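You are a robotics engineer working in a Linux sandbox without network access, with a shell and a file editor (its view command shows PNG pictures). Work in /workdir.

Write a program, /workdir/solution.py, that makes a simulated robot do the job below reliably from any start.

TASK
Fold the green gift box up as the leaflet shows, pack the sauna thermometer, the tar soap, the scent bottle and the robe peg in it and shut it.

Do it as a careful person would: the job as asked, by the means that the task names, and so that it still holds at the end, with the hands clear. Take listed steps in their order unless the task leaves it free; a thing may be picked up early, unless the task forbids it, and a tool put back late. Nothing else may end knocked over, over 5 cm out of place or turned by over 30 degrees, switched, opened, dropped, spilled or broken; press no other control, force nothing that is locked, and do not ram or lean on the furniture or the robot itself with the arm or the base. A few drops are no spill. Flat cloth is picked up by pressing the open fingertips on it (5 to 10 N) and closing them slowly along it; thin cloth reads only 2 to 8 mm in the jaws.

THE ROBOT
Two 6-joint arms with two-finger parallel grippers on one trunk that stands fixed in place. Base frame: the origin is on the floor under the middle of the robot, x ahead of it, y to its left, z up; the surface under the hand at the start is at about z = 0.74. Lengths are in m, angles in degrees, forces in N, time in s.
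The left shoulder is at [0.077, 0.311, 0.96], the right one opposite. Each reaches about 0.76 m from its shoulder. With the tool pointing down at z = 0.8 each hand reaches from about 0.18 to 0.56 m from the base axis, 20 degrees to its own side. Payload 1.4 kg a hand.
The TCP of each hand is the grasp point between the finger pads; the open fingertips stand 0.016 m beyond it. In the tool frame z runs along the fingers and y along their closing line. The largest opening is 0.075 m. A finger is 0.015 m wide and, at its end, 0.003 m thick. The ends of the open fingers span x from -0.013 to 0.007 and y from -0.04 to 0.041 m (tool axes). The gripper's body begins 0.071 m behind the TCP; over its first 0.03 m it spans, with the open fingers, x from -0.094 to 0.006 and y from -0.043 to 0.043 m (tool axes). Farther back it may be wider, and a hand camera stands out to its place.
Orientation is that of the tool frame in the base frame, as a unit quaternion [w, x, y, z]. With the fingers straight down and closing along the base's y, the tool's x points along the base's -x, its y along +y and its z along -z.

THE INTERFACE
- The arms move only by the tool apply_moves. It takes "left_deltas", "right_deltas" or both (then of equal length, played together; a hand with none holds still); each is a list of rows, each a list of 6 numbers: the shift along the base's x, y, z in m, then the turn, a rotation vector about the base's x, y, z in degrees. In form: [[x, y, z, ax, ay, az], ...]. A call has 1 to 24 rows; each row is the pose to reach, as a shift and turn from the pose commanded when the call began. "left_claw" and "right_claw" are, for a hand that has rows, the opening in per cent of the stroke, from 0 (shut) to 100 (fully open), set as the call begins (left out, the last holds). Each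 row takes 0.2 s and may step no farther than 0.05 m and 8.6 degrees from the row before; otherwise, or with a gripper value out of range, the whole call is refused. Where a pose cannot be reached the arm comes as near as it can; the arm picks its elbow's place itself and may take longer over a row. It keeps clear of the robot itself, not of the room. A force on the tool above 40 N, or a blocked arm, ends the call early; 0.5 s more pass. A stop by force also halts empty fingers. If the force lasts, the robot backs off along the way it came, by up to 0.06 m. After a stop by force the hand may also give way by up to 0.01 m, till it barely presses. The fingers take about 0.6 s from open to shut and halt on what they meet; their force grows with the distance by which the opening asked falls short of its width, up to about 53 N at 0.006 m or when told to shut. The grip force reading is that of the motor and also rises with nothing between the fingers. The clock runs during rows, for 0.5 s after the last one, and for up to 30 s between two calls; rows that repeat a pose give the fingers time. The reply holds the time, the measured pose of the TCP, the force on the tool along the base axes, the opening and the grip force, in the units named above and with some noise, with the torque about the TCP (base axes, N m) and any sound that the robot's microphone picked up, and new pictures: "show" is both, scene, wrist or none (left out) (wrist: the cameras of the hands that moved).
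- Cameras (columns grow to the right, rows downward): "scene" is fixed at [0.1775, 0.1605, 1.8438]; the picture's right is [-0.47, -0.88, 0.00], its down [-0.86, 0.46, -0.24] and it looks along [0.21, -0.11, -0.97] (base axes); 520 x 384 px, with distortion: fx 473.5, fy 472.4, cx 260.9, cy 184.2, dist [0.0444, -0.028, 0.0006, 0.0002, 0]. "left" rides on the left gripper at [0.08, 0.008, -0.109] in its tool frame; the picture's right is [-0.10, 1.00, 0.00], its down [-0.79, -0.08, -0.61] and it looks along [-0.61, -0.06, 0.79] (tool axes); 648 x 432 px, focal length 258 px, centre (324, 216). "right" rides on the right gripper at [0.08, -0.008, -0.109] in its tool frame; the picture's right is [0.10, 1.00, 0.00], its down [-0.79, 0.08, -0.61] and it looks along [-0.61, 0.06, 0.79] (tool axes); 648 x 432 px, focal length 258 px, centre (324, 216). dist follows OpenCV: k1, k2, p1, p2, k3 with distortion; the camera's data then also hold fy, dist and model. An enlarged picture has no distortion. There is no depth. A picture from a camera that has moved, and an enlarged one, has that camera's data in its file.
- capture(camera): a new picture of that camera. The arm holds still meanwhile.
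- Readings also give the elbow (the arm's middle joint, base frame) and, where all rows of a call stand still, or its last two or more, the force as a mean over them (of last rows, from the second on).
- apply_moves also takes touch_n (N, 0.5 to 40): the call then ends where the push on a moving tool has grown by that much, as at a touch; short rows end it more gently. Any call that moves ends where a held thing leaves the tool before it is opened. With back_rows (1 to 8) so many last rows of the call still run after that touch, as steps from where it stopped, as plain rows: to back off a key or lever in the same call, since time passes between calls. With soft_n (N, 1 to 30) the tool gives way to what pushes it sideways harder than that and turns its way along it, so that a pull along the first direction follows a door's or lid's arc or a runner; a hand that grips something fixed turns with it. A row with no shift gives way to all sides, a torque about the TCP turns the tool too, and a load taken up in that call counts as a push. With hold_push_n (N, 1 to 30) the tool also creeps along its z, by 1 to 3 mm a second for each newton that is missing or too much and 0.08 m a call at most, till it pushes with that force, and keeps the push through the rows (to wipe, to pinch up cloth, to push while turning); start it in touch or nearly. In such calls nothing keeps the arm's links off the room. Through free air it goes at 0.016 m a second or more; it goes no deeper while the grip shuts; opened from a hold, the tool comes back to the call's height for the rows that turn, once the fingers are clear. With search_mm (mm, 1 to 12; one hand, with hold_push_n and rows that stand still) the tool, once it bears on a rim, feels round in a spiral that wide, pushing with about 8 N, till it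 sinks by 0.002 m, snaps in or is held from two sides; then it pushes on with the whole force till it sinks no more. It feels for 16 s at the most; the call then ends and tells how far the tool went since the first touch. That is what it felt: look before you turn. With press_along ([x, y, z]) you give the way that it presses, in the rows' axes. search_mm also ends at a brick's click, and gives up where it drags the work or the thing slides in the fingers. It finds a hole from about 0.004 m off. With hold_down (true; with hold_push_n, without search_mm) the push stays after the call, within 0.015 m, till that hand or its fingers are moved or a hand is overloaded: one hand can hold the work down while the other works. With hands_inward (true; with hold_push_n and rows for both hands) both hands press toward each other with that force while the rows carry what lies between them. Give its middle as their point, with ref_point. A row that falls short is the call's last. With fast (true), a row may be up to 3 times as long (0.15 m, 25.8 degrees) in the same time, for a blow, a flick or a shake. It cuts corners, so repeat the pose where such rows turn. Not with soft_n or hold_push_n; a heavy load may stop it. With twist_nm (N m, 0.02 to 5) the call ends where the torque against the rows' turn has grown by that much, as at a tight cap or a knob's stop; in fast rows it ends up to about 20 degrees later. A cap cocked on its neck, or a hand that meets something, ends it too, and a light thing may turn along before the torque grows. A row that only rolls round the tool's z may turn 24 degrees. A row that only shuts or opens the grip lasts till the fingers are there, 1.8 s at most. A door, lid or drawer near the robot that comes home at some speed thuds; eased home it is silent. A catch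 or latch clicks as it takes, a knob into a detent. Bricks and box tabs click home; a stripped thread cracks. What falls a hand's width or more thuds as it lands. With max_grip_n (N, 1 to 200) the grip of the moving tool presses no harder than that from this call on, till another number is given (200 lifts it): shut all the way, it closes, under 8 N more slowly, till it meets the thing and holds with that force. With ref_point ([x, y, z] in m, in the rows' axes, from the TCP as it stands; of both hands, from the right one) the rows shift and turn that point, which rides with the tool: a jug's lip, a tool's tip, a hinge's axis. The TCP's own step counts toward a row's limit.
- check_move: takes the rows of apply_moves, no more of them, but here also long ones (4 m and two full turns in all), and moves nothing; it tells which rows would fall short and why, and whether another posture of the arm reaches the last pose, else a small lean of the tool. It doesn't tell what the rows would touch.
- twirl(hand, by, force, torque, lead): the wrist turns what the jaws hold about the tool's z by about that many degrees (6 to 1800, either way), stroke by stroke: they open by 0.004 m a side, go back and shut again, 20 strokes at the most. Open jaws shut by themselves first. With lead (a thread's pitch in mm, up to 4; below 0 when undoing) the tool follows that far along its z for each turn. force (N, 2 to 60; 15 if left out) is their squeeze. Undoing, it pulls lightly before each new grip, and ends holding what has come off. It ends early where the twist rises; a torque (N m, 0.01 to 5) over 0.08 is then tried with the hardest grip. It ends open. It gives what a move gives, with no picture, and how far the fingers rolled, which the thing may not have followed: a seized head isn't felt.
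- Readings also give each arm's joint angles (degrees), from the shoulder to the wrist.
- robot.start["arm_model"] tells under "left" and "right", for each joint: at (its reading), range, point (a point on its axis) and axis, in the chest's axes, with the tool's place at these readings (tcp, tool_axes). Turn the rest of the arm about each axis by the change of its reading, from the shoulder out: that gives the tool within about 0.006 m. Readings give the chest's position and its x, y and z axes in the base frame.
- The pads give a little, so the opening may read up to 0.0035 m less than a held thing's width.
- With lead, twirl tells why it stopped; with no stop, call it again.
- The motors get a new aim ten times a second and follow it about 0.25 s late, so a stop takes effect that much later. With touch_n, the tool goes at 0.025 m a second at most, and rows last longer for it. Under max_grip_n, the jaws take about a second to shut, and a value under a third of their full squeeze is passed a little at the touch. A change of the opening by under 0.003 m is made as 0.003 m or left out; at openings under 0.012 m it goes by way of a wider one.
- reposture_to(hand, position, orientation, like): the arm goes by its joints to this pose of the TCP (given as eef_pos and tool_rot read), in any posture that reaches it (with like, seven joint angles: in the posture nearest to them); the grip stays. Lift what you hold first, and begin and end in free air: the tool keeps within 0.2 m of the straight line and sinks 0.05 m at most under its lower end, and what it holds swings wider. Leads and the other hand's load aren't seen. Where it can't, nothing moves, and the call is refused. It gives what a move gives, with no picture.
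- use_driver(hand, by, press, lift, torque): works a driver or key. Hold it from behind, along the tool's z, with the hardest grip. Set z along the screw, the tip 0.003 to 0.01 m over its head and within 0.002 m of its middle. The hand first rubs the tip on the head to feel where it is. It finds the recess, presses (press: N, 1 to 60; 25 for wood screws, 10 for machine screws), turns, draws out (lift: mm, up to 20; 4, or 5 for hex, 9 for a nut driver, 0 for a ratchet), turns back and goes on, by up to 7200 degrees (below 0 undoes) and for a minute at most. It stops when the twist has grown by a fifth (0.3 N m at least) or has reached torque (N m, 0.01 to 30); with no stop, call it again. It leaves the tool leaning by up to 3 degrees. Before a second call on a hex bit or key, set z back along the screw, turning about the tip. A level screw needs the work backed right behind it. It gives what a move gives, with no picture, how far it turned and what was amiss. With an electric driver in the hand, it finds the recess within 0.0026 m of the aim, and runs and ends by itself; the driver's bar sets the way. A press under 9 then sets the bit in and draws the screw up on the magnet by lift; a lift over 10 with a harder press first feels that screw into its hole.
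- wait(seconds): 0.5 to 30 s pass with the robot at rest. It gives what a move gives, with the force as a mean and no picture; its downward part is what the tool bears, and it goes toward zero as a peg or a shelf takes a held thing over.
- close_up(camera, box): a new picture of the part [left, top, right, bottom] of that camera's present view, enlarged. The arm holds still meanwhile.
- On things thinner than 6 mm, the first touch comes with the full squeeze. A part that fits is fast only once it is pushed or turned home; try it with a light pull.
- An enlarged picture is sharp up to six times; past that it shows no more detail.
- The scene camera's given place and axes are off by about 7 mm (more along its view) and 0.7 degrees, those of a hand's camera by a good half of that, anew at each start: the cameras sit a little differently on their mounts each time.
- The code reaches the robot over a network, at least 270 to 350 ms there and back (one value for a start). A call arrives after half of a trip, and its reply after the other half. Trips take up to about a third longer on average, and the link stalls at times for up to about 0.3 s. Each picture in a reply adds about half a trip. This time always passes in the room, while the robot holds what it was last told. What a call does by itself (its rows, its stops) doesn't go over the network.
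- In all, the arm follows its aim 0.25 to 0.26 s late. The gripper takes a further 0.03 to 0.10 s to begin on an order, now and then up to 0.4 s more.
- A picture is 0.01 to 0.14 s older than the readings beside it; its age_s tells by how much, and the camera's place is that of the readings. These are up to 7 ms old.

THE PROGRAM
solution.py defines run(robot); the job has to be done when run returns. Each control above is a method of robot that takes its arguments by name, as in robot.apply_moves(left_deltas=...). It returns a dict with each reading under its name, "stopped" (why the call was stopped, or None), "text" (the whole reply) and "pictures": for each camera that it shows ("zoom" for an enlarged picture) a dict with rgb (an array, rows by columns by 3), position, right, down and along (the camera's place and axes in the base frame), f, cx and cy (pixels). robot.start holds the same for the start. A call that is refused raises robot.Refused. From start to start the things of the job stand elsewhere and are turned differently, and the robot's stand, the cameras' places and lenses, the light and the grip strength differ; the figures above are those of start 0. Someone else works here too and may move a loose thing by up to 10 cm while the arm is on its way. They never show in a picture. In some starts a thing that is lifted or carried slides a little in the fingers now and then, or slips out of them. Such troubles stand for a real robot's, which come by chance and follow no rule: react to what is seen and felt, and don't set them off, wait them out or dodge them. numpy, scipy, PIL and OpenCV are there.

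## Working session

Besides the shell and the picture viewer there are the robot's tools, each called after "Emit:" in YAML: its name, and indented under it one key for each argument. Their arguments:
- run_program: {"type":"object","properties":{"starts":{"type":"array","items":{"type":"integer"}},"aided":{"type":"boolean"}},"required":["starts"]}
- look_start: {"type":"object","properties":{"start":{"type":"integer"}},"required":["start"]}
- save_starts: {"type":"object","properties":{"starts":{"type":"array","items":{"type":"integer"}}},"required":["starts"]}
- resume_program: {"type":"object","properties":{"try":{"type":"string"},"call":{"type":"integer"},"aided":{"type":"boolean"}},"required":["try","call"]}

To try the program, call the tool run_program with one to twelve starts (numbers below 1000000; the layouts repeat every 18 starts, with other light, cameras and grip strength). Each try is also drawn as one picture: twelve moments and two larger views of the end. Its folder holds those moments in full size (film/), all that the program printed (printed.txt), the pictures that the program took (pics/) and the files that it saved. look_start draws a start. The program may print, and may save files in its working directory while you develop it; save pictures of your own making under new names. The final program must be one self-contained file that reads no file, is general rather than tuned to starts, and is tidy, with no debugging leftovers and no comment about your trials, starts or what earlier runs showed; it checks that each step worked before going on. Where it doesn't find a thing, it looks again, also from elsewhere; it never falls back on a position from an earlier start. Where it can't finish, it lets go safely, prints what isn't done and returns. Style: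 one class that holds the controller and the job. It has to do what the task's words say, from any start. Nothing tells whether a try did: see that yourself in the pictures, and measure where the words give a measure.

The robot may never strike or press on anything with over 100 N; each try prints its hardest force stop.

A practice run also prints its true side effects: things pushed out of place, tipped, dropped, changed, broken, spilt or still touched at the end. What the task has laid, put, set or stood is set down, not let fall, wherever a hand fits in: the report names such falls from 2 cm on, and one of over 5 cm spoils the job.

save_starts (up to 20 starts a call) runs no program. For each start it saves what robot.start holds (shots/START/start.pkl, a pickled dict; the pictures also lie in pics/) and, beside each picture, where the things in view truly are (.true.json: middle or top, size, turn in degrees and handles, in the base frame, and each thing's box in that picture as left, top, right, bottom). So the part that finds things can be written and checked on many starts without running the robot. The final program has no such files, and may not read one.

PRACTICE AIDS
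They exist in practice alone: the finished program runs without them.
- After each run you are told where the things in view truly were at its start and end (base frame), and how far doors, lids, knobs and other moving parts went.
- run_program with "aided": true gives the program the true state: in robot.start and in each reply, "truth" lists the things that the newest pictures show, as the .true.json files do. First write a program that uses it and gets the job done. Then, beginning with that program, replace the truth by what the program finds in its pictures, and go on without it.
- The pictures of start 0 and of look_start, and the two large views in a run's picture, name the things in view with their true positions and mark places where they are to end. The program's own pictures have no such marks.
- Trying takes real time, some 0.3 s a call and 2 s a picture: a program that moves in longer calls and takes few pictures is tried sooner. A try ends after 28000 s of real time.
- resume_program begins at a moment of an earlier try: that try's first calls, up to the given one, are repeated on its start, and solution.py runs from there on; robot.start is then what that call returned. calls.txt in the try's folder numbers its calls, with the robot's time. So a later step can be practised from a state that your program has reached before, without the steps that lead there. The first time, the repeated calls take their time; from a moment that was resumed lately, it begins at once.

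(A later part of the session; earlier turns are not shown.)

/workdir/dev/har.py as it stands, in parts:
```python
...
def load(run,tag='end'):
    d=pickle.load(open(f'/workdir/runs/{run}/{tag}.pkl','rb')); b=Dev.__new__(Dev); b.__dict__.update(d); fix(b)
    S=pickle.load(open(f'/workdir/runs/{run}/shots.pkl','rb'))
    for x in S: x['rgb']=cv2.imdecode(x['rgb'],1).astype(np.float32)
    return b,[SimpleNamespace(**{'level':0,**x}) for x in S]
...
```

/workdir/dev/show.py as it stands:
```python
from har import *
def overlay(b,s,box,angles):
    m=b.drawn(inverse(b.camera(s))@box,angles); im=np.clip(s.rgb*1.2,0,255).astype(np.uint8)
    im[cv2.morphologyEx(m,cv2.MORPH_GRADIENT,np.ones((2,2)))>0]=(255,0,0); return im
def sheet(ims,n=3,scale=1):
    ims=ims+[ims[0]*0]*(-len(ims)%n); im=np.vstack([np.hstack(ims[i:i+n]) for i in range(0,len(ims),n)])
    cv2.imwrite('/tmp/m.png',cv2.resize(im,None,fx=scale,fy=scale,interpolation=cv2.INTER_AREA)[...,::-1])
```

Emit:
run_program:
  starts: [215,229,230,216,217,219,224,226,227]
  aided: true

```text
start 215: the program ran to its end; ended at 1320 s after 555 calls; force stops 0; side effects: none; picture: runs/117_start215/film.png
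truly, at the start (base frame, m): green gift box middle [0.257, 0.26, 0.741], turned -121.0 degrees; sauna thermometer middle [0.057, 0.525, 0.752], turned 85.0 degrees; green gift box inside top [0.258, 0.259, 0.743], turned -121.0 degrees; tar soap middle [0.196, 0.553, 0.752], turned -101.0 degrees; scent bottle middle [0.358, -0.057, 0.752], turned 43.0 degrees; robe peg middle [0.501, -0.034, 0.755], turned 138.0 degrees; green gift box left side middle [0.321, 0.368, 0.741], turned to 0.0 degrees (shut 90.0, open 0.0); green gift box left front ear middle [0.229, 0.423, 0.741], turned to -0.0 degrees (shut 90.0, open 0.0); green gift box front wall middle [0.166, 0.314, 0.741], turned to -0.0 degrees (shut 90.0, open 0.0); green gift box wall top middle [0.143, 0.328, 0.741], turned to -0.0 degrees (shut 90.0, open 0.0); green gift box inner wall middle [0.119, 0.342, 0.741], turned to -0.0 degrees (shut 90.0, open 0.0); green gift box left back ear middle [0.412, 0.314, 0.741], turned to 0.0 degrees (shut 90.0, open 0.0); green gift box back wall middle [0.348, 0.206, 0.741], turned to -0.0 degrees (shut 90.0, open 0.0); leaflet middle [0.483, 0.5, 0.873], turned -47.0 degrees; green gift box right side middle [0.193, 0.152, 0.741], turned to 0.0 degrees (shut 90.0, open 0.0); green gift box left lid wing middle [0.496, 0.252, 0.741], turned to 0.0 degrees (shut 90.0, open 0.0)
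truly, at the end (base frame, m): green gift box middle [0.345, 0.001, 0.742], turned 179.0 degrees; green gift box inside top [0.345, -0.001, 0.743], turned 179.0 degrees; tar soap middle [0.196, 0.553, 0.752], turned -101.0 degrees; robe peg middle [0.22, 0.665, 0.755], turned -125.0 degrees; green gift box wall top middle [0.346, 0.079, 0.79], turned to 80.7 degrees (shut 90.0, open 0.0); green gift box inner wall middle [0.346, 0.075, 0.767], turned to 98.3 degrees (shut 90.0, open 0.0); green gift box front wall middle [0.346, 0.083, 0.766], turned to 89.5 degrees (shut 90.0, open 0.0); green gift box lid flap middle [0.34, -0.293, 0.757], turned to 53.7 degrees (shut 90.0, open 0.0); green gift box left front ear middle [0.418, 0.078, 0.765], turned to 89.6 degrees (shut 90.0, open 0.0); green gift box right side middle [0.244, 0.003, 0.766], turned to 91.5 degrees (shut 90.0, open 0.0); green gift box lid middle [0.341, -0.206, 0.741], turned to 0.0 degrees (shut 90.0, open 0.0); green gift box left side middle [0.446, -0.001, 0.766], turned to 91.4 degrees (shut 90.0, open 0.0); green gift box right lid wing middle [0.247, -0.207, 0.76], turned to 98.6 degrees (shut 90.0, open 0.0); green gift box left lid wing middle [0.435, -0.21, 0.76], turned to 98.7 degrees (shut 90.0, open 0.0); green gift box right back ear middle [0.269, -0.076, 0.765], turned to 90.6 degrees (shut 90.0, open 0.0); green gift box left back ear middle [0.417, -0.079, 0.765], turned to 89.6 degrees (shut 90.0, open 0.0)
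truly, parts that move: green gift box left side turns from 90 (shut) to 0 (open) degrees: 0 at the start, 0 to 159.3 on the way, 91.4 at the end; green gift box left front ear turns from 90 (shut) to 0 (open) degrees: -0 at the start, -73 to 164.2 on the way, 89.6 at the end; green gift box front wall turns from 90 (shut) to 0 (open) degrees: -0 at the start, -0.6 to 90.7 on the way, 89.5 at the end; green gift box wall top turns from 90 (shut) to 0 (open) degrees: -0 at the start, -0.3 to 98.1 on the way, 80.7 at the end; green gift box inner wall turns from 90 (shut) to 0 (open) degrees: -0 at the start, -0.6 to 112.1 on the way, 98.3 at the end; green gift box left back ear turns from 90 (shut) to 0 (open) degrees: 0 at the start, -72.9 to 159.2 on the way, 89.6 at the end; green gift box back wall turns from 90 (shut) to 0 (open) degrees: -0 at the start, -1.4 to 0.5 on the way, -0 at the end; green gift box right side turns from 90 (shut) to 0 (open) degrees: 0 at the start, 0 to 160.7 on the way, 91.5 at the end
sol.Unfinished: the sauna thermometer is not packed

start 229: the program ran to its end; ended at 1275 s after 554 calls; force stops 0; side effects: none; picture: runs/117_start229/film.png
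truly, at the start (base frame, m): green gift box middle [0.316, -0.011, 0.741], turned 172.0 degrees; sauna thermometer middle [0.388, 0.331, 0.752], turned 103.0 degrees; green gift box inside top [0.316, -0.013, 0.743], turned 172.0 degrees; tar soap middle [0.252, 0.268, 0.752], turned -169.0 degrees; scent bottle middle [0.36, -0.403, 0.752], turned -164.0 degrees; robe peg middle [0.615, -0.389, 0.755], turned 8.0 degrees; green gift box front wall middle [0.332, 0.093, 0.741], turned to -0.0 degrees (shut 90.0, open 0.0); green gift box wall top middle [0.335, 0.12, 0.741], turned to -0.0 degrees (shut 90.0, open 0.0); green gift box inner wall middle [0.339, 0.147, 0.741], turned to -0.0 degrees (shut 90.0, open 0.0); green gift box left back ear middle [0.426, -0.134, 0.741], turned to 0.0 degrees (shut 90.0, open 0.0); green gift box back wall middle [0.301, -0.116, 0.741], turned to -0.0 degrees (shut 90.0, open 0.0); green gift box left lid wing middle [0.401, -0.235, 0.741], turned to 0.0 degrees (shut 90.0, open 0.0); green gift box lid middle [0.287, -0.216, 0.741], turned to 0.0 degrees (shut 90.0, open 0.0); green gift box right front ear middle [0.208, 0.113, 0.741], turned to -0.0 degrees (shut 90.0, open 0.0); green gift box left front ear middle [0.456, 0.077, 0.741], turned to -0.0 degrees (shut 90.0, open 0.0); green gift box left side middle [0.441, -0.029, 0.741], turned to 0.0 degrees (shut 90.0, open 0.0)
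truly, at the end (base frame, m): green gift box middle [0.351, 0.001, 0.741], turned -180.0 degrees; green gift box inside top [0.351, -0.001, 0.743], turned -180.0 degrees; green gift box wall top middle [0.351, 0.079, 0.79], turned to 80.9 degrees (shut 90.0, open 0.0); green gift box front wall middle [0.351, 0.083, 0.766], turned to 89.5 degrees (shut 90.0, open 0.0); green gift box back wall middle [0.352, -0.082, 0.766], turned to 87.6 degrees (shut 90.0, open 0.0); green gift box inner wall middle [0.351, 0.076, 0.767], turned to 98.1 degrees (shut 90.0, open 0.0); green gift box lid flap middle [0.351, 0.071, 0.764], turned to 85.1 degrees (shut 90.0, open 0.0); green gift box lid middle [0.351, -0.006, 0.786], turned to 94.7 degrees (shut 90.0, open 0.0)
truly, parts that move: green gift box front wall turns from 90 (shut) to 0 (open) degrees: -0 at the start, -1.3 to 90.6 on the way, 89.5 at the end; green gift box wall top turns from 90 (shut) to 0 (open) degrees: -0 at the start, -0.3 to 97.8 on the way, 80.9 at the end; green gift box inner wall turns from 90 (shut) to 0 (open) degrees: -0 at the start, -0.5 to 111.5 on the way, 98.1 at the end; green gift box left back ear turns from 90 (shut) to 0 (open) degrees: 0 at the start, -74.8 to 158.3 on the way, 89.5 at the end; green gift box back wall turns from 90 (shut) to 0 (open) degrees: -0 at the start, -1.4 to 90.5 on the way, 87.6 at the end; green gift box left lid wing turns from 90 (shut) to 0 (open) degrees: 0 at the start, 0 to 165.7 on the way, 95.4 at the end; green gift box lid turns from 90 (shut) to 0 (open) degrees: 0 at the start, -0.4 to 94.9 on the way, 94.7 at the end; green gift box right front ear turns from 90 (shut) to 0 (open) degrees: -0 at the start, -77.6 to 162.7 on the way, 89.6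 at the end

start 230: the program ran to its end; ended at 1175 s after 554 calls; force stops 2, the hardest at 40 N; side effects: none; picture: runs/117_start230/film.png
truly, at the start (base frame, m): green gift box middle [0.365, -0.029, 0.741], turned -174.0 degrees; sauna thermometer middle [0.694, 0.162, 0.752], turned 120.0 degrees; green gift box inside top [0.365, -0.031, 0.743], turned -174.0 degrees; tar soap middle [0.257, 0.306, 0.752], turned -16.0 degrees; scent bottle middle [0.486, -0.429, 0.752], turned 154.0 degrees; robe peg middle [0.285, -0.439, 0.755], turned 101.0 degrees; green gift box wall top middle [0.351, 0.103, 0.742], turned to 0.0 degrees (shut 90.0, open 0.0); green gift box front wall middle [0.354, 0.076, 0.742], turned to 0.0 degrees (shut 90.0, open 0.0); green gift box inner wall middle [0.348, 0.13, 0.742], turned to 0.0 degrees (shut 90.0, open 0.0); green gift box back wall middle [0.376, -0.134, 0.741], turned to 0.0 degrees (shut 90.0, open 0.0); green gift box lid middle [0.386, -0.234, 0.742], turned to -0.0 degrees (shut 90.0, open 0.0); green gift box right front ear middle [0.229, 0.064, 0.742], turned to 0.0 degrees (shut 90.0, open 0.0); green gift box right lid wing middle [0.272, -0.25, 0.741], turned to 0.0 degrees (shut 90.0, open 0.0); green gift box right back ear middle [0.251, -0.147, 0.741], turned to 0.0 degrees (shut 90.0, open 0.0); green gift box lid flap middle [0.396, -0.33, 0.742], turned to 0.0 degrees (shut 90.0, open 0.0); green gift box right side middle [0.24, -0.042, 0.741], turned to 0.0 degrees (shut 90.0, open 0.0)
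truly, at the end (base frame, m): green gift box middle [0.404, 0.048, 0.741], turned 175.0 degrees; sauna thermometer middle [0.694, 0.162, 0.752], turned 120.0 degrees; green gift box inside top [0.404, 0.047, 0.743], turned 175.0 degrees; tar soap middle [0.329, 0.416, 0.752], turned 25.0 degrees; scent bottle middle [0.486, -0.429, 0.752], turned 154.0 degrees; robe peg middle [0.285, -0.439, 0.755], turned 101.0 degrees; green gift box inner wall middle [0.415, 0.18, 0.795], turned to 27.9 degrees (shut 90.0, open 0.0); green gift box wall top middle [0.414, 0.173, 0.769], turned to 17.3 degrees (shut 90.0, open 0.0); green gift box left front ear middle [0.482, 0.119, 0.766], turned to 92.1 degrees (shut 90.0, open 0.0); green gift box right front ear middle [0.338, 0.132, 0.766], turned to 89.8 degrees (shut 90.0, open 0.0); green gift box front wall middle [0.412, 0.15, 0.754], turned to 31.6 degrees (shut 90.0, open 0.0); green gift box lid flap middle [0.38, -0.253, 0.742], turned to 0.1 degrees (shut 90.0, open 0.0); green gift box lid middle [0.388, -0.157, 0.742], turned to -0.2 degrees (shut 90.0, open 0.0); green gift box left side middle [0.505, 0.04, 0.766], turned to 89.7 degrees (shut 90.0, open 0.0); green gift box right side middle [0.303, 0.056, 0.766], turned to 89.3 degrees (shut 90.0, open 0.0); green gift box right back ear middle [0.323, -0.023, 0.766], turned to 92.2 degrees (shut 90.0, open 0.0)
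truly, parts that move: green gift box wall top turns from 90 (shut) to 0 (open) degrees: 0 at the start, -3.6 to 85.9 on the way, 17.3 at the end; green gift box front wall turns from 90 (shut) to 0 (open) degrees: 0 at the start, -1.1 to 92.2 on the way, 31.6 at the end; green gift box inner wall turns from 90 (shut) to 0 (open) degrees: 0 at the start, -0.1 to 93.2 on the way, 27.9 at the end; green gift box back wall turns from 90 (shut) to 0 (open) degrees: 0 at the start, -1.5 to 0.3 on the way, 0.2 at the end; green gift box lid turns from 90 (shut) to 0 (open) degrees: -0 at the start, -0.3 to 1.2 on the way, -0.2 at the end; green gift box right front ear turns from 90 (shut) to 0 (open) degrees: 0 at the start, -77.4 to 159.9 on the way, 89.8 at the end; green gift box right lid wing turns from 90 (shut) to 0 (open) degrees: 0 at the start, 0 to 0.2 on the way, 0.2 at the end; green gift box right back ear turns from 90 (shut) to 0 (open) degrees: 0 at the start, -77.4 to 163.9 on the way, 92.2 at the end
sol.Unfinished: the front wall is not locked

start 216: the program ran to its end; ended at 1276 s after 543 calls; force stops 0; side effects: none; picture: runs/117_start216/film.png
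truly, at the start (base frame, m): green gift box middle [0.347, 0.009, 0.741], turned -166.0 degrees; sauna thermometer middle [0.52, 0.206, 0.752], turned 115.0 degrees; green gift box inside top [0.348, 0.008, 0.743], turned -166.0 degrees; tar soap middle [0.466, 0.365, 0.752], turned -55.0 degrees; scent bottle middle [0.255, -0.38, 0.752], turned -120.0 degrees; robe peg middle [0.385, -0.379, 0.755], turned 104.0 degrees; green gift box lid middle [0.396, -0.191, 0.741], turned to 0.0 degrees (shut 90.0, open 0.0); green gift box right lid wing middle [0.285, -0.222, 0.741], turned to 0.0 degrees (shut 90.0, open 0.0); green gift box back wall middle [0.372, -0.094, 0.741], turned to -0.0 degrees (shut 90.0, open 0.0); green gift box right back ear middle [0.25, -0.123, 0.741], turned to 0.0 degrees (shut 90.0, open 0.0); green gift box lid flap middle [0.419, -0.284, 0.741], turned to 0.0 degrees (shut 90.0, open 0.0); green gift box left lid wing middle [0.509, -0.167, 0.741], turned to 0.0 degrees (shut 90.0, open 0.0); green gift box left back ear middle [0.494, -0.063, 0.741], turned to 0.0 degrees (shut 90.0, open 0.0); green gift box right side middle [0.225, -0.021, 0.741], turned to 0.0 degrees (shut 90.0, open 0.0); green gift box left side middle [0.469, 0.039, 0.741], turned to 0.0 degrees (shut 90.0, open 0.0); green gift box front wall middle [0.322, 0.112, 0.741], turned to -0.0 degrees (shut 90.0, open 0.0)
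truly, at the end (base frame, m): green gift box middle [0.35, 0.007, 0.741], turned -179.0 degrees; green gift box inside top [0.35, 0.006, 0.743], turned -179.0 degrees; green gift box wall top middle [0.348, 0.086, 0.79], turned to 82.3 degrees (shut 90.0, open 0.0); green gift box front wall middle [0.348, 0.089, 0.766], turned to 89.5 degrees (shut 90.0, open 0.0); green gift box back wall middle [0.351, -0.075, 0.766], turned to 87.6 degrees (shut 90.0, open 0.0); green gift box inner wall middle [0.348, 0.082, 0.767], turned to 96.7 degrees (shut 90.0, open 0.0); green gift box lid flap middle [0.348, 0.077, 0.764], turned to 85.0 degrees (shut 90.0, open 0.0); green gift box lid middle [0.35, 0.0, 0.786], turned to 94.7 degrees (shut 90.0, open 0.0)
truly, parts that move: green gift box lid turns from 90 (shut) to 0 (open) degrees: 0 at the start, -0.5 to 94.8 on the way, 94.7 at the end; green gift box right lid wing turns from 90 (shut) to 0 (open) degrees: 0 at the start, 0 to 169.7 on the way, 97.5 at the end; green gift box back wall turns from 90 (shut) to 0 (open) degrees: -0 at the start, -1.5 to 90.6 on the way, 87.6 at the end; green gift box right back ear turns from 90 (shut) to 0 (open) degrees: 0 at the start, -77.4 to 163.3 on the way, 89.5 at the end; green gift box lid flap turns from 90 (shut) to 0 (open) degrees: 0 at the start, 0 to 125.4 on the way, 85 at the end; green gift box left lid wing turns from 90 (shut) to 0 (open) degrees: 0 at the start, 0 to 166.2 on the way, 95.8 at the end; green gift box left back ear turns from 90 (shut) to 0 (open) degrees: 0 at the start, -74.8 to 157.7 on the way, 89.5 at the end; green gift box right side turns from 90 (shut) to 0 (open) degrees: 0 at the start, 0 to 160.5 on the way, 91.5 at the end

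start 217: the program ran to its end; ended at 1255 s after 538 calls; force stops 0; side effects: none; picture: runs/117_start217/film.png
truly, at the start (base frame, m): green gift box middle [0.334, -0.017, 0.741], turned -4.0 degrees; sauna thermometer middle [0.341, 0.368, 0.752], turned 136.0 degrees; green gift box inside top [0.334, -0.016, 0.743], turned -4.0 degrees; tar soap middle [0.502, 0.288, 0.752], turned 4.0 degrees; scent bottle middle [0.358, -0.509, 0.752], turned -128.0 degrees; robe peg middle [0.424, -0.341, 0.755], turned -98.0 degrees; green gift box inner wall middle [0.324, -0.177, 0.741], turned to 0.0 degrees (shut 90.0, open 0.0); green gift box wall top middle [0.325, -0.15, 0.741], turned to -0.0 degrees (shut 90.0, open 0.0); green gift box front wall middle [0.327, -0.123, 0.741], turned to -0.0 degrees (shut 90.0, open 0.0); green gift box right front ear middle [0.452, -0.132, 0.741], turned to -0.0 degrees (shut 90.0, open 0.0); green gift box left back ear middle [0.215, 0.095, 0.741], turned to 0.0 degrees (shut 90.0, open 0.0); green gift box back wall middle [0.34, 0.088, 0.741], turned to -0.0 degrees (shut 90.0, open 0.0); green gift box left lid wing middle [0.231, 0.199, 0.741], turned to 0.0 degrees (shut 90.0, open 0.0); green gift box left front ear middle [0.202, -0.117, 0.741], turned to -0.0 degrees (shut 90.0, open 0.0); green gift box lid middle [0.346, 0.189, 0.741], turned to 0.0 degrees (shut 90.0, open 0.0); green gift box left side middle [0.208, -0.01, 0.741], turned to 0.0 degrees (shut 90.0, open 0.0)
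truly, at the end (base frame, m): green gift box middle [0.346, -0.02, 0.741], turned 0.0 degrees; green gift box inside top [0.346, -0.018, 0.743], turned 0.0 degrees; green gift box wall top middle [0.346, -0.098, 0.79], turned to 85.4 degrees (shut 90.0, open 0.0); green gift box front wall middle [0.346, -0.101, 0.766], turned to 89.4 degrees (shut 90.0, open 0.0); green gift box inner wall middle [0.346, -0.094, 0.766], turned to 93.7 degrees (shut 90.0, open 0.0); green gift box back wall middle [0.347, 0.063, 0.766], turned to 87.6 degrees (shut 90.0, open 0.0); green gift box right back ear middle [0.421, 0.058, 0.765], turned to 89.4 degrees (shut 90.0, open 0.0); green gift box lid middle [0.346, -0.013, 0.786], turned to 94.7 degrees (shut 90.0, open 0.0)
truly, parts that move: green gift box inner wall turns from 90 (shut) to 0 (open) degrees: 0 at the start, -1 to 112.3 on the way, 93.7 at the end; green gift box wall top turns from 90 (shut) to 0 (open) degrees: -0 at the start, -0.3 to 97.9 on the way, 85.4 at the end; green gift box front wall turns from 90 (shut) to 0 (open) degrees: -0 at the start, -0.9 to 90.6 on the way, 89.4 at the end; green gift box right front ear turns from 90 (shut) to 0 (open) degrees: -0 at the start, -75 to 160.4 on the way, 89.6 at the end; green gift box left back ear turns from 90 (shut) to 0 (open) degrees: 0 at the start, -76.6 to 165.2 on the way, 89.5 at the end; green gift box back wall turns from 90 (shut) to 0 (open) degrees: -0 at the start, -1.4 to 90.6 on the way, 87.6 at the end; green gift box left lid wing turns from 90 (shut) to 0 (open) degrees: 0 at the start, 0 to 161.2 on the way, 92.6 at the end; green gift box left front ear turns from 90 (shut) to 0 (open) degrees: -0 at the start, -76.7 to 163.9 on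 the way, 89.6 at the end

start 219: the program ran to its end; ended at 1342 s after 583 calls; force stops 0; side effects: none; picture: runs/117_start219/film.png
truly, at the start (base frame, m): green gift box middle [0.283, 0.065, 0.741], turned 171.0 degrees; sauna thermometer middle [0.444, 0.355, 0.752], turned -81.0 degrees; green gift box inside top [0.283, 0.063, 0.743], turned 171.0 degrees; tar soap middle [0.264, 0.345, 0.752], turned 167.0 degrees; scent bottle middle [0.508, -0.36, 0.752], turned 28.0 degrees; robe peg middle [0.347, -0.393, 0.755], turned -178.0 degrees; green gift box front wall middle [0.299, 0.169, 0.741], turned to -0.0 degrees (shut 90.0, open 0.0); green gift box wall top middle [0.303, 0.196, 0.741], turned to -0.0 degrees (shut 90.0, open 0.0); green gift box inner wall middle [0.307, 0.223, 0.741], turned to -0.0 degrees (shut 90.0, open 0.0); green gift box left front ear middle [0.423, 0.152, 0.741], turned to -0.0 degrees (shut 90.0, open 0.0); green gift box left side middle [0.407, 0.046, 0.741], turned to 0.0 degrees (shut 90.0, open 0.0); green gift box back wall middle [0.267, -0.04, 0.741], turned to -0.0 degrees (shut 90.0, open 0.0); green gift box left back ear middle [0.391, -0.058, 0.741], turned to 0.0 degrees (shut 90.0, open 0.0); green gift box lid flap middle [0.238, -0.234, 0.741], turned to 0.0 degrees (shut 90.0, open 0.0); green gift box lid middle [0.252, -0.139, 0.741], turned to 0.0 degrees (shut 90.0, open 0.0); leaflet middle [0.604, -0.034, 0.873], turned -82.0 degrees
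truly, at the end (base frame, m): green gift box middle [0.357, -0.004, 0.741], turned 180.0 degrees; green gift box inside top [0.357, -0.006, 0.743], turned 180.0 degrees; green gift box wall top middle [0.357, 0.074, 0.79], turned to 89.9 degrees (shut 90.0, open 0.0); green gift box back wall middle [0.356, -0.087, 0.766], turned to 87.5 degrees (shut 90.0, open 0.0); green gift box front wall middle [0.357, 0.078, 0.766], turned to 89.4 degrees (shut 90.0, open 0.0); green gift box inner wall middle [0.357, 0.07, 0.766], turned to 89.3 degrees (shut 90.0, open 0.0); green gift box lid flap middle [0.357, 0.066, 0.764], turned to 84.9 degrees (shut 90.0, open 0.0); green gift box left back ear middle [0.43, -0.083, 0.765], turned to 89.4 degrees (shut 90.0, open 0.0); green gift box lid middle [0.357, -0.011, 0.786], turned to 94.7 degrees (shut 90.0, open 0.0)
truly, parts that move: green gift box front wall turns from 90 (shut) to 0 (open) degrees: -0 at the start, -0.7 to 90.6 on the way, 89.4 at the end; green gift box wall top turns from 90 (shut) to 0 (open) degrees: -0 at the start, -0.3 to 96.8 on the way, 89.9 at the end; green gift box inner wall turns from 90 (shut) to 0 (open) degrees: -0 at the start, -0 to 110.5 on the way, 89.3 at the end; green gift box left front ear turns from 90 (shut) to 0 (open) degrees: -0 at the start, -76.4 to 161.7 on the way, 89.6 at the end; green gift box left side turns from 90 (shut) to 0 (open) degrees: 0 at the start, 0 to 160.3 on the way, 90.3 at the end; green gift box back wall turns from 90 (shut) to 0 (open) degrees: -0 at the start, -1.5 to 90.5 on the way, 87.5 at the end; green gift box left back ear turns from 90 (shut) to 0 (open) degrees: 0 at the start, -76.4 to 157.1 on the way, 89.4 at the end; green gift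 box lid flap turns from 90 (shut) to 0 (open) degrees: 0 at the start, 0 to 123.1 on the way, 84.9 at the end

start 224: the program ran to its end; ended at 365 s after 165 calls; force stops 0; side effects: none; picture: runs/117_start224/film.png
truly, at the start (base frame, m): green gift box middle [0.41, 0.033, 0.741], turned -175.0 degrees; sauna thermometer middle [0.527, 0.305, 0.752], turned -162.0 degrees; green gift box inside top [0.41, 0.031, 0.743], turned -175.0 degrees; tar soap middle [0.351, 0.326, 0.752], turned 142.0 degrees; scent bottle middle [0.442, -0.377, 0.752], turned 161.0 degrees; robe peg middle [0.246, -0.259, 0.755], turned -102.0 degrees; green gift box right back ear middle [0.294, -0.083, 0.741], turned to 0.0 degrees (shut 90.0, open 0.0); green gift box inner wall middle [0.395, 0.193, 0.741], turned to -0.0 degrees (shut 90.0, open 0.0); green gift box wall top middle [0.398, 0.166, 0.741], turned to -0.0 degrees (shut 90.0, open 0.0); green gift box right lid wing middle [0.314, -0.186, 0.741], turned to 0.0 degrees (shut 90.0, open 0.0); green gift box front wall middle [0.4, 0.139, 0.741], turned to -0.0 degrees (shut 90.0, open 0.0); green gift box right front ear middle [0.275, 0.129, 0.741], turned to -0.0 degrees (shut 90.0, open 0.0); green gift box back wall middle [0.419, -0.072, 0.741], turned to -0.0 degrees (shut 90.0, open 0.0); green gift box lid middle [0.428, -0.172, 0.741], turned to 0.0 degrees (shut 90.0, open 0.0); green gift box right side middle [0.285, 0.022, 0.741], turned to 0.0 degrees (shut 90.0, open 0.0); green gift box left front ear middle [0.525, 0.151, 0.741], turned to -0.0 degrees (shut 90.0, open 0.0)
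truly, at the end (base frame, m): green gift box middle [0.41, 0.033, 0.741], turned -175.0 degrees; sauna thermometer middle [0.42, 0.461, 0.752], turned -157.0 degrees; green gift box inside top [0.41, 0.031, 0.743], turned -175.0 degrees; scent bottle middle [0.43, -0.431, 0.752], turned 160.0 degrees; robe peg middle [0.293, -0.433, 0.755], turned -131.0 degrees; green gift box right lid wing middle [0.314, -0.186, 0.741], turned to 0.0 degrees (shut 90.0, open 0.0); green gift box right front ear middle [0.275, 0.129, 0.741], turned to -0.0 degrees (shut 90.0, open 0.0); green gift box lid middle [0.428, -0.172, 0.741], turned to 0.0 degrees (shut 90.0, open 0.0); green gift box front wall middle [0.4, 0.139, 0.741], turned to -0.0 degrees (shut 90.0, open 0.0)
truly, parts that move: green gift box right back ear turns from 90 (shut) to 0 (open) degrees: 0 at the start, 0 to 0 on the way, 0 at the end; green gift box inner wall turns from 90 (shut) to 0 (open) degrees: -0 at the start, -0 to -0 on the way, -0 at the end; green gift box wall top turns from 90 (shut) to 0 (open) degrees: -0 at the start, -0 to -0 on the way, -0 at the end; green gift box right lid wing turns from 90 (shut) to 0 (open) degrees: 0 at the start, 0 to 0 on the way, 0 at the end; green gift box front wall turns from 90 (shut) to 0 (open) degrees: -0 at the start, -0 to -0 on the way, -0 at the end; green gift box right front ear turns from 90 (shut) to 0 (open) degrees: -0 at the start, -0 to -0 on the way, -0 at the end; green gift box back wall turns from 90 (shut) to 0 (open) degrees: -0 at the start, -0 to -0 on the way, -0 at the end; green gift box lid turns from 90 (shut) to 0 (open) degrees: 0 at the start, 0 to 0 on the way, 0 at the end
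sol.Unfinished: the tar soap is nowhere to be seen

start 226: the program ran to its end; ended at 1309 s after 554 calls; force stops 0; side effects: none; picture: runs/117_start226/film.png
truly, at the start (base frame, m): green gift box middle [0.371, -0.048, 0.741], turned -178.0 degrees; sauna thermometer middle [0.454, 0.31, 0.752], turned 174.0 degrees; green gift box inside top [0.371, -0.05, 0.743], turned -178.0 degrees; tar soap middle [0.556, 0.216, 0.752], turned -146.0 degrees; scent bottle middle [0.398, -0.431, 0.752], turned -150.0 degrees; robe peg middle [0.629, -0.374, 0.755], turned -124.0 degrees; green gift box right front ear middle [0.241, 0.055, 0.741], turned to -0.0 degrees (shut 90.0, open 0.0); green gift box right back ear middle [0.249, -0.158, 0.741], turned to 0.0 degrees (shut 90.0, open 0.0); green gift box back wall middle [0.375, -0.154, 0.741], turned to -0.0 degrees (shut 90.0, open 0.0); green gift box inner wall middle [0.365, 0.112, 0.741], turned to -0.0 degrees (shut 90.0, open 0.0); green gift box wall top middle [0.366, 0.085, 0.741], turned to -0.0 degrees (shut 90.0, open 0.0); green gift box front wall middle [0.367, 0.058, 0.741], turned to -0.0 degrees (shut 90.0, open 0.0); green gift box right lid wing middle [0.263, -0.262, 0.741], turned to 0.0 degrees (shut 90.0, open 0.0); green gift box right side middle [0.245, -0.053, 0.741], turned to 0.0 degrees (shut 90.0, open 0.0); green gift box lid middle [0.378, -0.254, 0.741], turned to 0.0 degrees (shut 90.0, open 0.0); green gift box left back ear middle [0.5, -0.148, 0.741], turned to 0.0 degrees (shut 90.0, open 0.0)
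truly, at the end (base frame, m): green gift box middle [0.356, 0.005, 0.741], turned -179.0 degrees; green gift box wall top middle [0.355, 0.084, 0.79], turned to 80.8 degrees (shut 90.0, open 0.0); green gift box front wall middle [0.355, 0.087, 0.766], turned to 89.5 degrees (shut 90.0, open 0.0); green gift box back wall middle [0.357, -0.077, 0.766], turned to 87.6 degrees (shut 90.0, open 0.0); green gift box inner wall middle [0.355, 0.08, 0.767], turned to 98.2 degrees (shut 90.0, open 0.0); green gift box lid flap middle [0.355, 0.075, 0.763], turned to 84.9 degrees (shut 90.0, open 0.0); green gift box lid middle [0.356, -0.002, 0.786], turned to 94.8 degrees (shut 90.0, open 0.0)
truly, parts that move: green gift box right front ear turns from 90 (shut) to 0 (open) degrees: -0 at the start, -77.1 to 160.7 on the way, 89.6 at the end; green gift box right back ear turns from 90 (shut) to 0 (open) degrees: 0 at the start, -77.1 to 163.9 on the way, 89.5 at the end; green gift box back wall turns from 90 (shut) to 0 (open) degrees: -0 at the start, -1.5 to 90.6 on the way, 87.6 at the end; green gift box inner wall turns from 90 (shut) to 0 (open) degrees: -0 at the start, -0 to 109.9 on the way, 98.2 at the end; green gift box wall top turns from 90 (shut) to 0 (open) degrees: -0 at the start, -0.3 to 97.6 on the way, 80.8 at the end; green gift box front wall turns from 90 (shut) to 0 (open) degrees: -0 at the start, -1.3 to 90.6 on the way, 89.5 at the end; green gift box right lid wing turns from 90 (shut) to 0 (open) degrees: 0 at the start, 0 to 168.7 on the way, 97 at the end; green gift box right side turns from 90 (shut) to 0 (open) degrees: 0 at the start, 0 to 160.4 on the way, 91.4 at the end

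start 227: the program ran to its end; ended at 1255 s after 546 calls; force stops 0; side effects: none; picture: runs/117_start227/film.png
truly, at the start (base frame, m): green gift box middle [0.365, -0.073, 0.741], turned 163.0 degrees; sauna thermometer middle [0.505, 0.329, 0.752], turned 37.0 degrees; green gift box inside top [0.364, -0.075, 0.743], turned 163.0 degrees; tar soap middle [0.295, 0.256, 0.752], turned -58.0 degrees; scent bottle middle [0.448, -0.431, 0.752], turned -119.0 degrees; robe peg middle [0.493, -0.339, 0.755], turned 128.0 degrees; green gift box right front ear middle [0.275, 0.066, 0.741], turned to -0.0 degrees (shut 90.0, open 0.0); green gift box back wall middle [0.334, -0.174, 0.741], turned to -0.0 degrees (shut 90.0, open 0.0); green gift box lid middle [0.306, -0.271, 0.741], turned to 0.0 degrees (shut 90.0, open 0.0); green gift box right side middle [0.244, -0.037, 0.741], turned to 0.0 degrees (shut 90.0, open 0.0); green gift box left back ear middle [0.455, -0.209, 0.741], turned to 0.0 degrees (shut 90.0, open 0.0); green gift box left lid wing middle [0.416, -0.306, 0.741], turned to 0.0 degrees (shut 90.0, open 0.0); green gift box front wall middle [0.395, 0.029, 0.741], turned to -0.0 degrees (shut 90.0, open 0.0); green gift box wall top middle [0.403, 0.055, 0.741], turned to -0.0 degrees (shut 90.0, open 0.0); green gift box right back ear middle [0.214, -0.138, 0.741], turned to 0.0 degrees (shut 90.0, open 0.0); green gift box right lid wing middle [0.194, -0.241, 0.741], turned to 0.0 degrees (shut 90.0, open 0.0)
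truly, at the end (base frame, m): green gift box middle [0.344, 0.006, 0.741], turned -179.0 degrees; green gift box inside top [0.344, 0.004, 0.743], turned -179.0 degrees; green gift box wall top middle [0.342, 0.084, 0.79], turned to 85.2 degrees (shut 90.0, open 0.0); green gift box front wall middle [0.342, 0.088, 0.766], turned to 89.4 degrees (shut 90.0, open 0.0); green gift box back wall middle [0.346, -0.077, 0.766], turned to 87.6 degrees (shut 90.0, open 0.0); green gift box inner wall middle [0.342, 0.081, 0.767], turned to 94.0 degrees (shut 90.0, open 0.0); green gift box lid flap middle [0.343, 0.076, 0.763], turned to 84.9 degrees (shut 90.0, open 0.0); green gift box lid middle [0.344, -0.001, 0.786], turned to 94.8 degrees (shut 90.0, open 0.0)
truly, parts that move: green gift box right front ear turns from 90 (shut) to 0 (open) degrees: -0 at the start, -76.9 to 159.9 on the way, 89.6 at the end; green gift box back wall turns from 90 (shut) to 0 (open) degrees: -0 at the start, -1.5 to 90.6 on the way, 87.6 at the end; green gift box lid turns from 90 (shut) to 0 (open) degrees: 0 at the start, -0.4 to 94.9 on the way, 94.8 at the end; green gift box right side turns from 90 (shut) to 0 (open) degrees: 0 at the start, 0 to 160.4 on the way, 91.4 at the end; green gift box left back ear turns from 90 (shut) to 0 (open) degrees: 0 at the start, -75.1 to 154.6 on the way, 89.4 at the end; green gift box left lid wing turns from 90 (shut) to 0 (open) degrees: 0 at the start, 0 to 164.5 on the way, 94.5 at the end; green gift box front wall turns from 90 (shut) to 0 (open) degrees: -0 at the start, -1 to 90.7 on the way, 89.4 at the end; green gift box wall top turns from 90 (shut) to 0 (open) degrees: -0 at the start, -0.3 to 98.9 on the way, 85.2 at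 the end
```

```bash
cd /workdir; tools/sm
```

```text
== 117_start215 s0@64 s1@94 s2@97 s3@162 s4@198 s5@241 s6@282 s7@353 s8@389 s9@424 s10@447 s11@457 end@555 
[466 1129s] TROUBLE the sauna thermometer is seen in another place each time | bring:1351
[488 1184s] TROUBLE stopped in row 3 (left hand): the held thing left the tool | bring:1355>carry:1303>send:605
[507 1221s] TROUBLE the sauna thermometer is seen in another place each time | bring:1351
[526 1261s] TROUBLE the sauna thermometer is seen in another place each time | bring:1351
[545 1302s] TROUBLE the sauna thermometer is seen in another place each time | bring:1351
sol.Unfinished: the sauna thermometer is not packed
== 117_start216 s0@64 s1@129 s2@132 s3@164 s4@200 s5@243 s6@284 s7@335 s8@371 s9@406 s10@429 s11@439 s12@457 s13@474 s14@491 s15@508 s16@542 s17@543 end@543 
[68 188s] TROUBLE the robe peg is not in the fingers | bring:1355>carry:1300
== 117_start217 s0@87 s1@126 s2@129 s3@161 s4@197 s5@240 s6@281 s7@332 s8@367 s9@402 s10@425 s11@435 s12@452 s13@469 s14@487 s15@503 s16@537 s17@538 end@538 
== 117_start219 s0@65 s1@117 s2@120 s3@162 s4@206 s5@259 s6@310 s7@361 s8@396 s9@444 s10@467 s11@477 s12@494 s13@512 s14@530 s15@548 s16@582 s17@583 end@583 
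== 117_start224 s0@65 end@165 
[108 254s] TROUBLE the tar soap is not in the fingers | bring:1355>carry:1300
sol.Unfinished: the tar soap is nowhere to be seen
== 117_start226 s0@64 s1@90 s2@94 s3@126 s4@162 s5@205 s6@246 s7@297 s8@333 s9@368 s10@391 s11@401 s12@437 s13@454 s14@486 s15@519 s16@553 s17@554 end@554 
[407 988s] TROUBLE stopped in row 5 (left hand): the held thing left the tool | bring:1355>carry:1303>send:605
[459 1101s] TROUBLE stopped in row 5 (right hand): the held thing left the tool | bring:1355>carry:1303>send:605
== 117_start227 s0@62 s1@114 s2@118 s3@166 s4@202 s5@245 s6@286 s7@337 s8@373 s9@408 s10@431 s11@441 s12@458 s13@476 s14@493 s15@511 s16@545 s17@546 end@546 
[92 233s] TROUBLE the sauna thermometer is not in the fingers | bring:1355>carry:1300
== 117_start229 s0@68 s1@107 s2@111 s3@143 s4@179 s5@222 s6@263 s7@314 s8@350 s9@385 s10@408 s11@418 s12@435 s13@453 s14@470 s15@519 s16@553 s17@554 end@554 
[474 1105s] TROUBLE the robe peg is not in the fingers | bring:1355>carry:1300
== 117_start230 s0@64 s1@77 s2@80 s3@112 s4@178 s5@221 s6@262 end@554 
[127 316s] TROUBLE stopped in row 1 (right hand): the force on the tool passed its limit at 40 N (the readings are from after the stop) | fold:1507>nip:1427>send:605
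[142 346s] TROUBLE stopped in row 1 (right hand): the force on the tool passed its limit at 40 N (the readings are from after the stop) | fold:1507>nip:1427>send:605
[295 699s] TROUBLE stopped in row 2 (left hand): the held thing left the tool | act:1686>roll_front:1651>go_front:1575>send:605
[307 723s] TROUBLE the box is not where it was | shift_box:1220>approach:1236>check_box:1020
sol.Unfinished: the front wall is not locked
```

```bash
cd /workdir; W=130 tools/wl 117_start230 262 345 | grep -v "let_\|hold\|shif"; echo; W=130 tools/wl 117_start216 284 335 | grep -v "let_\|hold\|shif"
```

```text
262 624s] seen 0.406,0.049,176 e-0,-1,0.0 ns=92 nfe=91(-6) ffe=93(-4)
262 624s] MARK s6
265 nip:25 b[0 1] l[2 0 -3]w74F24
266 nip:26 b[0 0] l[3 -1 -2]w72F25
267 nip:27 b[0 -2] l[3 -2 -2]w70F25
268 nip:29 wt=27 iw=14 b[0 -1] l[1 -5 0]w58F17
269 nip:31 wt=8 iw=-0 b[1 0] l[0 0 1]w75F2
272 646s] seen 0.406,0.050,176 e-0,-1,-0.1 wt=8(-3) iw=-0(+7)
275 hook93 b[0 1] r[4 1 0]w0F23
276 hook94 b[0 1] l[0 -1 1]w75F6
277 hook95 front=57 wt=20 iw=8 b[0 1] l[-1 2 2]w75F4
278 lift13 front=26 wt=11 iw=2 b[0 1] l[1 0 1]w75F3
279 lift14 b[0 1] r[2 -1 0]w0F3
282 672s] seen 0.405,0.051,176 e-1,-1,-0.1 front=25 wt=11(-4) iw=2(+7)
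285 rais31 b[1 1] r[3 -1 2]w0F23
286 rais32 front=79 wt=19 iw=7 b[1 1] l[-1 7 6]w0F5
287 rais34 front=91 wt=23 iw=10 b[1 1] l[-1 8 3]w0F5
288 rais35 wt=41 iw=14 nfe=92 b[1 1] l[0 7 3]w46F5
289 roll48 wt=57 b[1 1] l[-1 5 -1]w46F6
290 roll48 wt=69 b[1 1] l[-1 3 -1]w46F7
291 roll48 wt=73 iw=28 b[1 1] l[-1 0 -1]w44F6
292 roll48 front=83 wt=86 iw=30 ffe=91 b[1 1] l[-1 -3 3]w40F7
293 roll48 wt=81 iw=43 b[1 1] l[-2 -4 8]w36F9
294 roll48 front=87 iw=65 b[1 1] l[-1 -3 6]w27F8
295 699s] TEXT ['stopped in row 2 (left hand): the held thing left the tool; the commanded pose is now the measured one'] rows 2 <
295 roll51 front=88 wt=83 iw=77 b[1 1] l[0 0 0]w19F1
295 699s] TROUBLE stopped in row 2 (left hand): the held thing left the tool; the commanded pose is now the measured one | attempt
305 716s] seen 0.405,0.047,176 e1,45,-0.0 front=50(-32) wt=47(-36) iw=41(-27)
307 723s] check err -5,0,-1.1
317 740s] seen 0.405,0.047,176 e-1,3,-0.0 front=50(-4) wt=47(-36) iw=41(-18)
319 746s] check err 3,4,0.0
320 rais31 b[1 -3] r[4 0 1]w0F23
321 rais32 b[1 -3] l[-1 15 4]w0F7
322 rais34 b[1 -3] l[2 11 -4]w0F6
323 rais35 front=34 wt=49 iw=44 b[0 -2] l[1 10 -6]w46F3
324 roll48 front=22 b[0 -2] l[4 -1 -11]w46F3
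325 roll48 front=16 b[0 -3] l[6 -11 -14]w46F6
326 roll48 b[0 -3] l[8 -17 -13]w43F4
327 roll48 wt=45 iw=41 b[0 -3] l[8 -23 -12]w43F3
328 roll48 b[0 -3] l[10 -29 -9]w37F4
329 roll48 front=12 wt=46 iw=42 b[0 -3] l[9 -32 -6]w27F3
330 roll51 front=7 wt=50 iw=46 b[0 -3] l[9 -29 -5]w18F3
331 roll52 front=23 wt=47 iw=41 b[0 -3] l[5 -9 -6]w0F1
332 roll54 b[0 -3] l[-1 0 1]w0F4
333 roll55 b[0 -3] l[5 -4 -14]w0F4
334 roll56 b[0 -3] l[5 -3 -19]w0F7
335 roll57 b[0 -3] l[-1 0 0]w16F3
336 roll54 b[0 -3] l[0 0 1]w0F4
337 roll55 b[0 -3] l[6 -4 -14]w0F5
338 roll56 b[0 -3] l[5 -3 -19]w0F7
339 roll57 b[0 -3] l[-1 0 1]w16F4
340 roll54 b[0 -3] l[0 0 1]w0F4
341 roll55 b[0 -3] l[5 -4 -14]w0F4
342 roll56 b[0 -3] l[4 -3 -19]w0F7
343 roll57 b[0 -3] l[-1 0 1]w16F4
344 roll54 b[0 -3] l[0 -1 0]w0F4
345 roll55 b[0 -3] l[5 -4 -15]w0F4

284 686s] seen 0.396,0.006,180 e-1,-0,-0.0 ns=92 nfe=92(-4) nbe=93(-4) ffe=93(-6)
284 686s] MARK s6
287 nip:25 b[1 0] l[4 -1 -1]w74F26
288 nip:26 b[1 -1] l[4 -2 -1]w73F27
289 nip:27 b[1 -2] l[3 -3 0]w70F26
290 nip:29 wt=28 iw=15 b[1 -1] l[3 -5 1]w59F18
291 nip:31 wt=8 iw=0 b[1 1] l[1 0 1]w75F1
294 710s] seen 0.396,0.005,180 e-1,-0,-0.1 wt=8(+3)
297 hook93 b[1 0] r[3 -2 0]w0F21
298 hook94 front=2 wt=11 iw=3 b[1 0] l[1 4 1]w75F3
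299 hook95 front=58 wt=19 iw=7 b[1 0] l[1 1 0]w75F3
300 lift13 front=26 wt=11 iw=3 b[1 0] l[1 0 0]w75F2
301 lift14 b[1 0] r[2 -2 1]w0F4
304 736s] seen 0.395,0.005,180 e-1,-1,-0.1 front=26 wt=11 iw=3
307 rais31 b[1 1] r[3 -2 0]w0F23
308 rais32 front=81 wt=18 iw=7 b[1 1] l[1 7 4]w0F7
309 rais34 front=91 wt=24 iw=10 b[1 1] l[1 6 1]w0F6
310 rais35 wt=46 iw=14 b[1 1] l[1 5 0]w46F6
311 roll48 wt=64 b[1 1] l[0 2 -4]w47F6
312 roll48 wt=70 iw=19 b[1 1] l[0 0 -1]w47F7
313 roll48 wt=74 iw=28 b[1 1] l[0 -1 1]w43F6
314 roll48 front=87 wt=91 iw=33 ffe=91 b[1 1] l[0 -5 0]w40F6
315 roll48 iw=45 b[1 1] l[0 -4 1]w35F5
316 roll48 wt=98 iw=56 b[1 1] l[0 -5 0]w27F7
317 roll51 iw=62 b[1 0] l[0 0 2]w20F7
318 roll52 wt=76 iw=92 b[1 0] l[0 0 4]w15F4
319 roll54 wt=69 iw=107 b[1 0] l[0 0 0]w12F10
320 roll55 wt=70 iw=110 b[1 0] l[1 -1 0]w9F8
321 771s] TEXT ['heard: click, click'] rows 4 <genexpr>:1798>fold_front:1689>act:1686>roll_front:1656>go_front:1575
321 roll56 wt=80 iw=100 b[1 0] l[2 -3 -1]w12F16
322 roll57 iw=98 b[1 0] l[1 0 1]w16F1
323 roll60 b[1 0] l[1 -1 1]w24F4
324 roll61 b[1 0] l[1 -1 0]w24F2
325 roll62 b[1 0] r[2 -2 2]w0F4
328 783s] seen 0.395,0.005,180 e-1,1,0.1 front=90 wt=81(+15) iw=98(-6)
331 pres68 wt=84 iw=95 b[1 -1] l[3 -3 0]w0F23
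332 pres69 b[1 -1] l[0 -2 -1]w0F2
335 801s] seen 0.395,0.005,180 e-1,1,-0.1 
335 801s] MARK s7
```

```bash
cd /workdir && grep seen runs/117_start230/log.txt | tail -9 | cut -c1-120; cat dev/meas.py; cat > /tmp/c.py <<'E'
from show import *
b,S=load('117_start230')
P=[s for s in S if s.n in(304,305,316,317)]
ims=[]
for s in P[:2]: ims.append(overlay(b,s,b.W@s.tbox,{**s.angles,**s.tangles}))
sheet(ims,2)
E
tools/py /tmp/c.py
```

```text
[317 740s] seen 0.405,0.047,176 e-1,3,-0.0 front=50(-4) wt=47(-36) iw=41(-18)
[353 804s] seen 0.405,0.048,176 e-0,-1,-0.1 front=23 wt=46(-4) iw=41(+4)
[390 871s] seen 0.405,0.037,176 e-0,-0,-0.1 front=52(-3) wt=17(+76) iw=27(+60)
[400 892s] seen 0.407,0.045,176 e-1,1,-0.1 wt=14(-4) iw=22(+4)
[410 914s] seen 0.406,0.049,176 e0,-1,0.0 wt=14(+5) iw=22(-5)
[446 978s] seen 0.406,0.049,176 e-0,-0,-0.1 front=32 wt=21(+6) iw=31(-4)
[482 1043s] seen 0.406,0.050,176 e0,-0,-0.1 wt=17(+12) iw=28(-11)
[518 1109s] seen 0.406,0.050,176 e-0,-0,-0.1 wt=17(+31) iw=28(-35)
[554 1174s] seen 0.406,0.051,176 e-0,0,-0.1 wt=17(+12) iw=28(-11)
"""offline test of measure on saved observe photos"""
from har import *
def cases(run,kind='observe'):
    b,S=load(run); S=[s for s in S if hasattr(s,'tbox') and kind in s.where]
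    if kind=='observe': return b,[(S[i],S[i+1]) for i in range(0,len(S)-1,2)]
    return b,[(s,) for s in S]
def test(run,kind='observe',show=True,every=1):
    b,C=cases(run,kind); out=[]
    for ph in C[::every]:
        s=ph[-1]; b.box=s.box; b.angles=dict(s.angles); T=b.W@s.tbox
        names=getattr(s,'loose',None)
        if names is None: names=[k for k in PANELS if k in s.tangles and abs(s.angles[k]-s.tangles[k])>1.5]
        if kind!='observe': names=()
        t0=time.time(); BoxPacker.measure(b,ph,names); d=inverse(T)@b.box
        e={k:b.angles[k]-s.tangles[k] for k in PANELS if k in names and k in s.tangles}
        out.append((d[0,3]*1000,d[1,3]*1000,heading(d[:,0]),e,s.tangles))
        if show: print(s.n,f'{time.time()-t0:.1f}s {d[0,3]*1000:.1f},{d[1,3]*1000:.1f},{heading(d[:,0]):.1f}',' '.join(f'{short(k)}{s.tangles[k]:.0f}{v:+.0f}' for k,v in e.items() if abs(v)>1.5))
    return out
if __name__=='__main__':
    for r in sys.argv[1:]: print(r); test(r)
```

View /tmp/m.png

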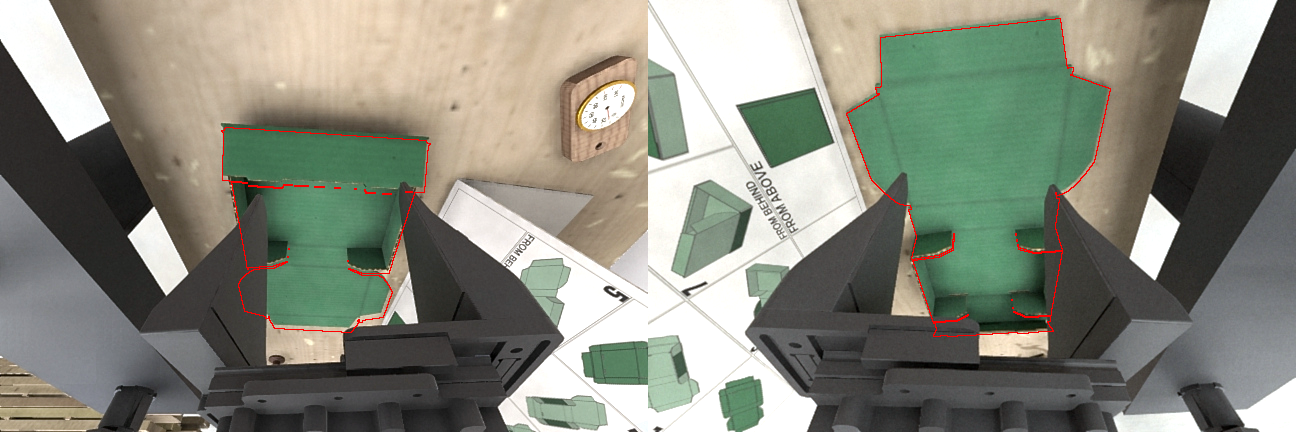

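```bash
cd /workdir && W=130 tools/wl 117_start230 353 446 | grep -v "let_\|hold\|shif\|roll5[4-7]\|lift14"
```

```text
353 804s] seen 0.405,0.048,176 e-0,-1,-0.1 front=23 wt=46(-4) iw=41(+4)
355 811s] check err 4,0,-0.0
356 hook93 b[1 1] r[3 -2 1]w0F22
357 hook94 front=38 b[0 1] l[1 9 4]w75F2
358 hook95 front=90 b[0 1] l[2 0 -2]w75F6
359 rais27 b[0 1] l[2 0 6]w75F10
360 rais27 b[0 1] l[2 1 7]w58F8
361 rais27 front=78 wt=17 iw=93 b[0 1] l[2 -6 7]w46F12
362 roll48 front=61 wt=33 iw=46 b[0 1] l[6 -14 -17]w48F5
363 roll48 front=56 b[0 1] l[7 -22 -16]w42F6
364 roll48 front=51 b[0 1] l[8 -25 -14]w42F5
365 roll48 front=49 b[0 1] l[9 -31 -11]w35F4
366 roll48 wt=42 iw=42 b[1 1] l[8 -32 -8]w27F6
367 roll51 front=56 wt=37 iw=30 b[0 1] l[7 -26 -1]w20F4
368 roll52 front=88 wt=2 iw=8 b[0 1] l[8 -7 8]w3F7
385 roll60 wt=14 b[0 1] l[0 -7 0]w24F6
386 roll61 front=68 wt=16 iw=25 b[0 1] l[1 -6 -1]w24F2
387 roll62 front=59 b[0 10] r[2 -1 0]w0F2
390 871s] seen 0.405,0.037,176 e-0,-0,-0.1 front=52(-3) wt=17(+76) iw=27(+60)
392 878s] check err -1,5,0.1
400 892s] seen 0.407,0.045,176 e-1,1,-0.1 wt=14(-4) iw=22(+4)
410 914s] seen 0.406,0.049,176 e0,-1,0.0 wt=14(+5) iw=22(-5)
412 920s] check err 5,-1,-0.2
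413 rais31 b[0 1] r[3 -1 2]w0F24
414 rais32 front=54 wt=22 iw=32 b[0 1] l[-1 11 3]w0F5
415 rais34 b[0 1] l[2 9 -4]w0F5
416 rais35 front=43 iw=34 b[0 1] l[2 6 -6]w46F3
417 roll48 front=24 wt=32 iw=46 b[0 1] l[4 -5 -9]w46F5
418 roll48 front=18 b[0 1] l[8 -14 -13]w46F4
419 roll48 b[0 1] l[8 -21 -13]w43F8
420 roll48 b[0 1] l[9 -27 -10]w43F6
421 roll48 b[0 1] l[9 -32 -7]w36F5
422 roll48 front=20 wt=22 iw=32 b[0 1] l[8 -34 -7]w30F3
423 roll51 b[0 1] l[8 -30 -5]w18F6
424 roll52 front=32 b[0 1] l[1 -8 -6]w0F1
441 roll60 b[0 0] l[0 -1 1]w24F6
442 roll61 b[0 0] l[0 -1 0]w24F3
443 roll62 b[0 0] r[1 -1 1]w0F3
446 978s] seen 0.406,0.049,176 e-0,-0,-0.1 front=32 wt=21(+6) iw=31(-4)
```

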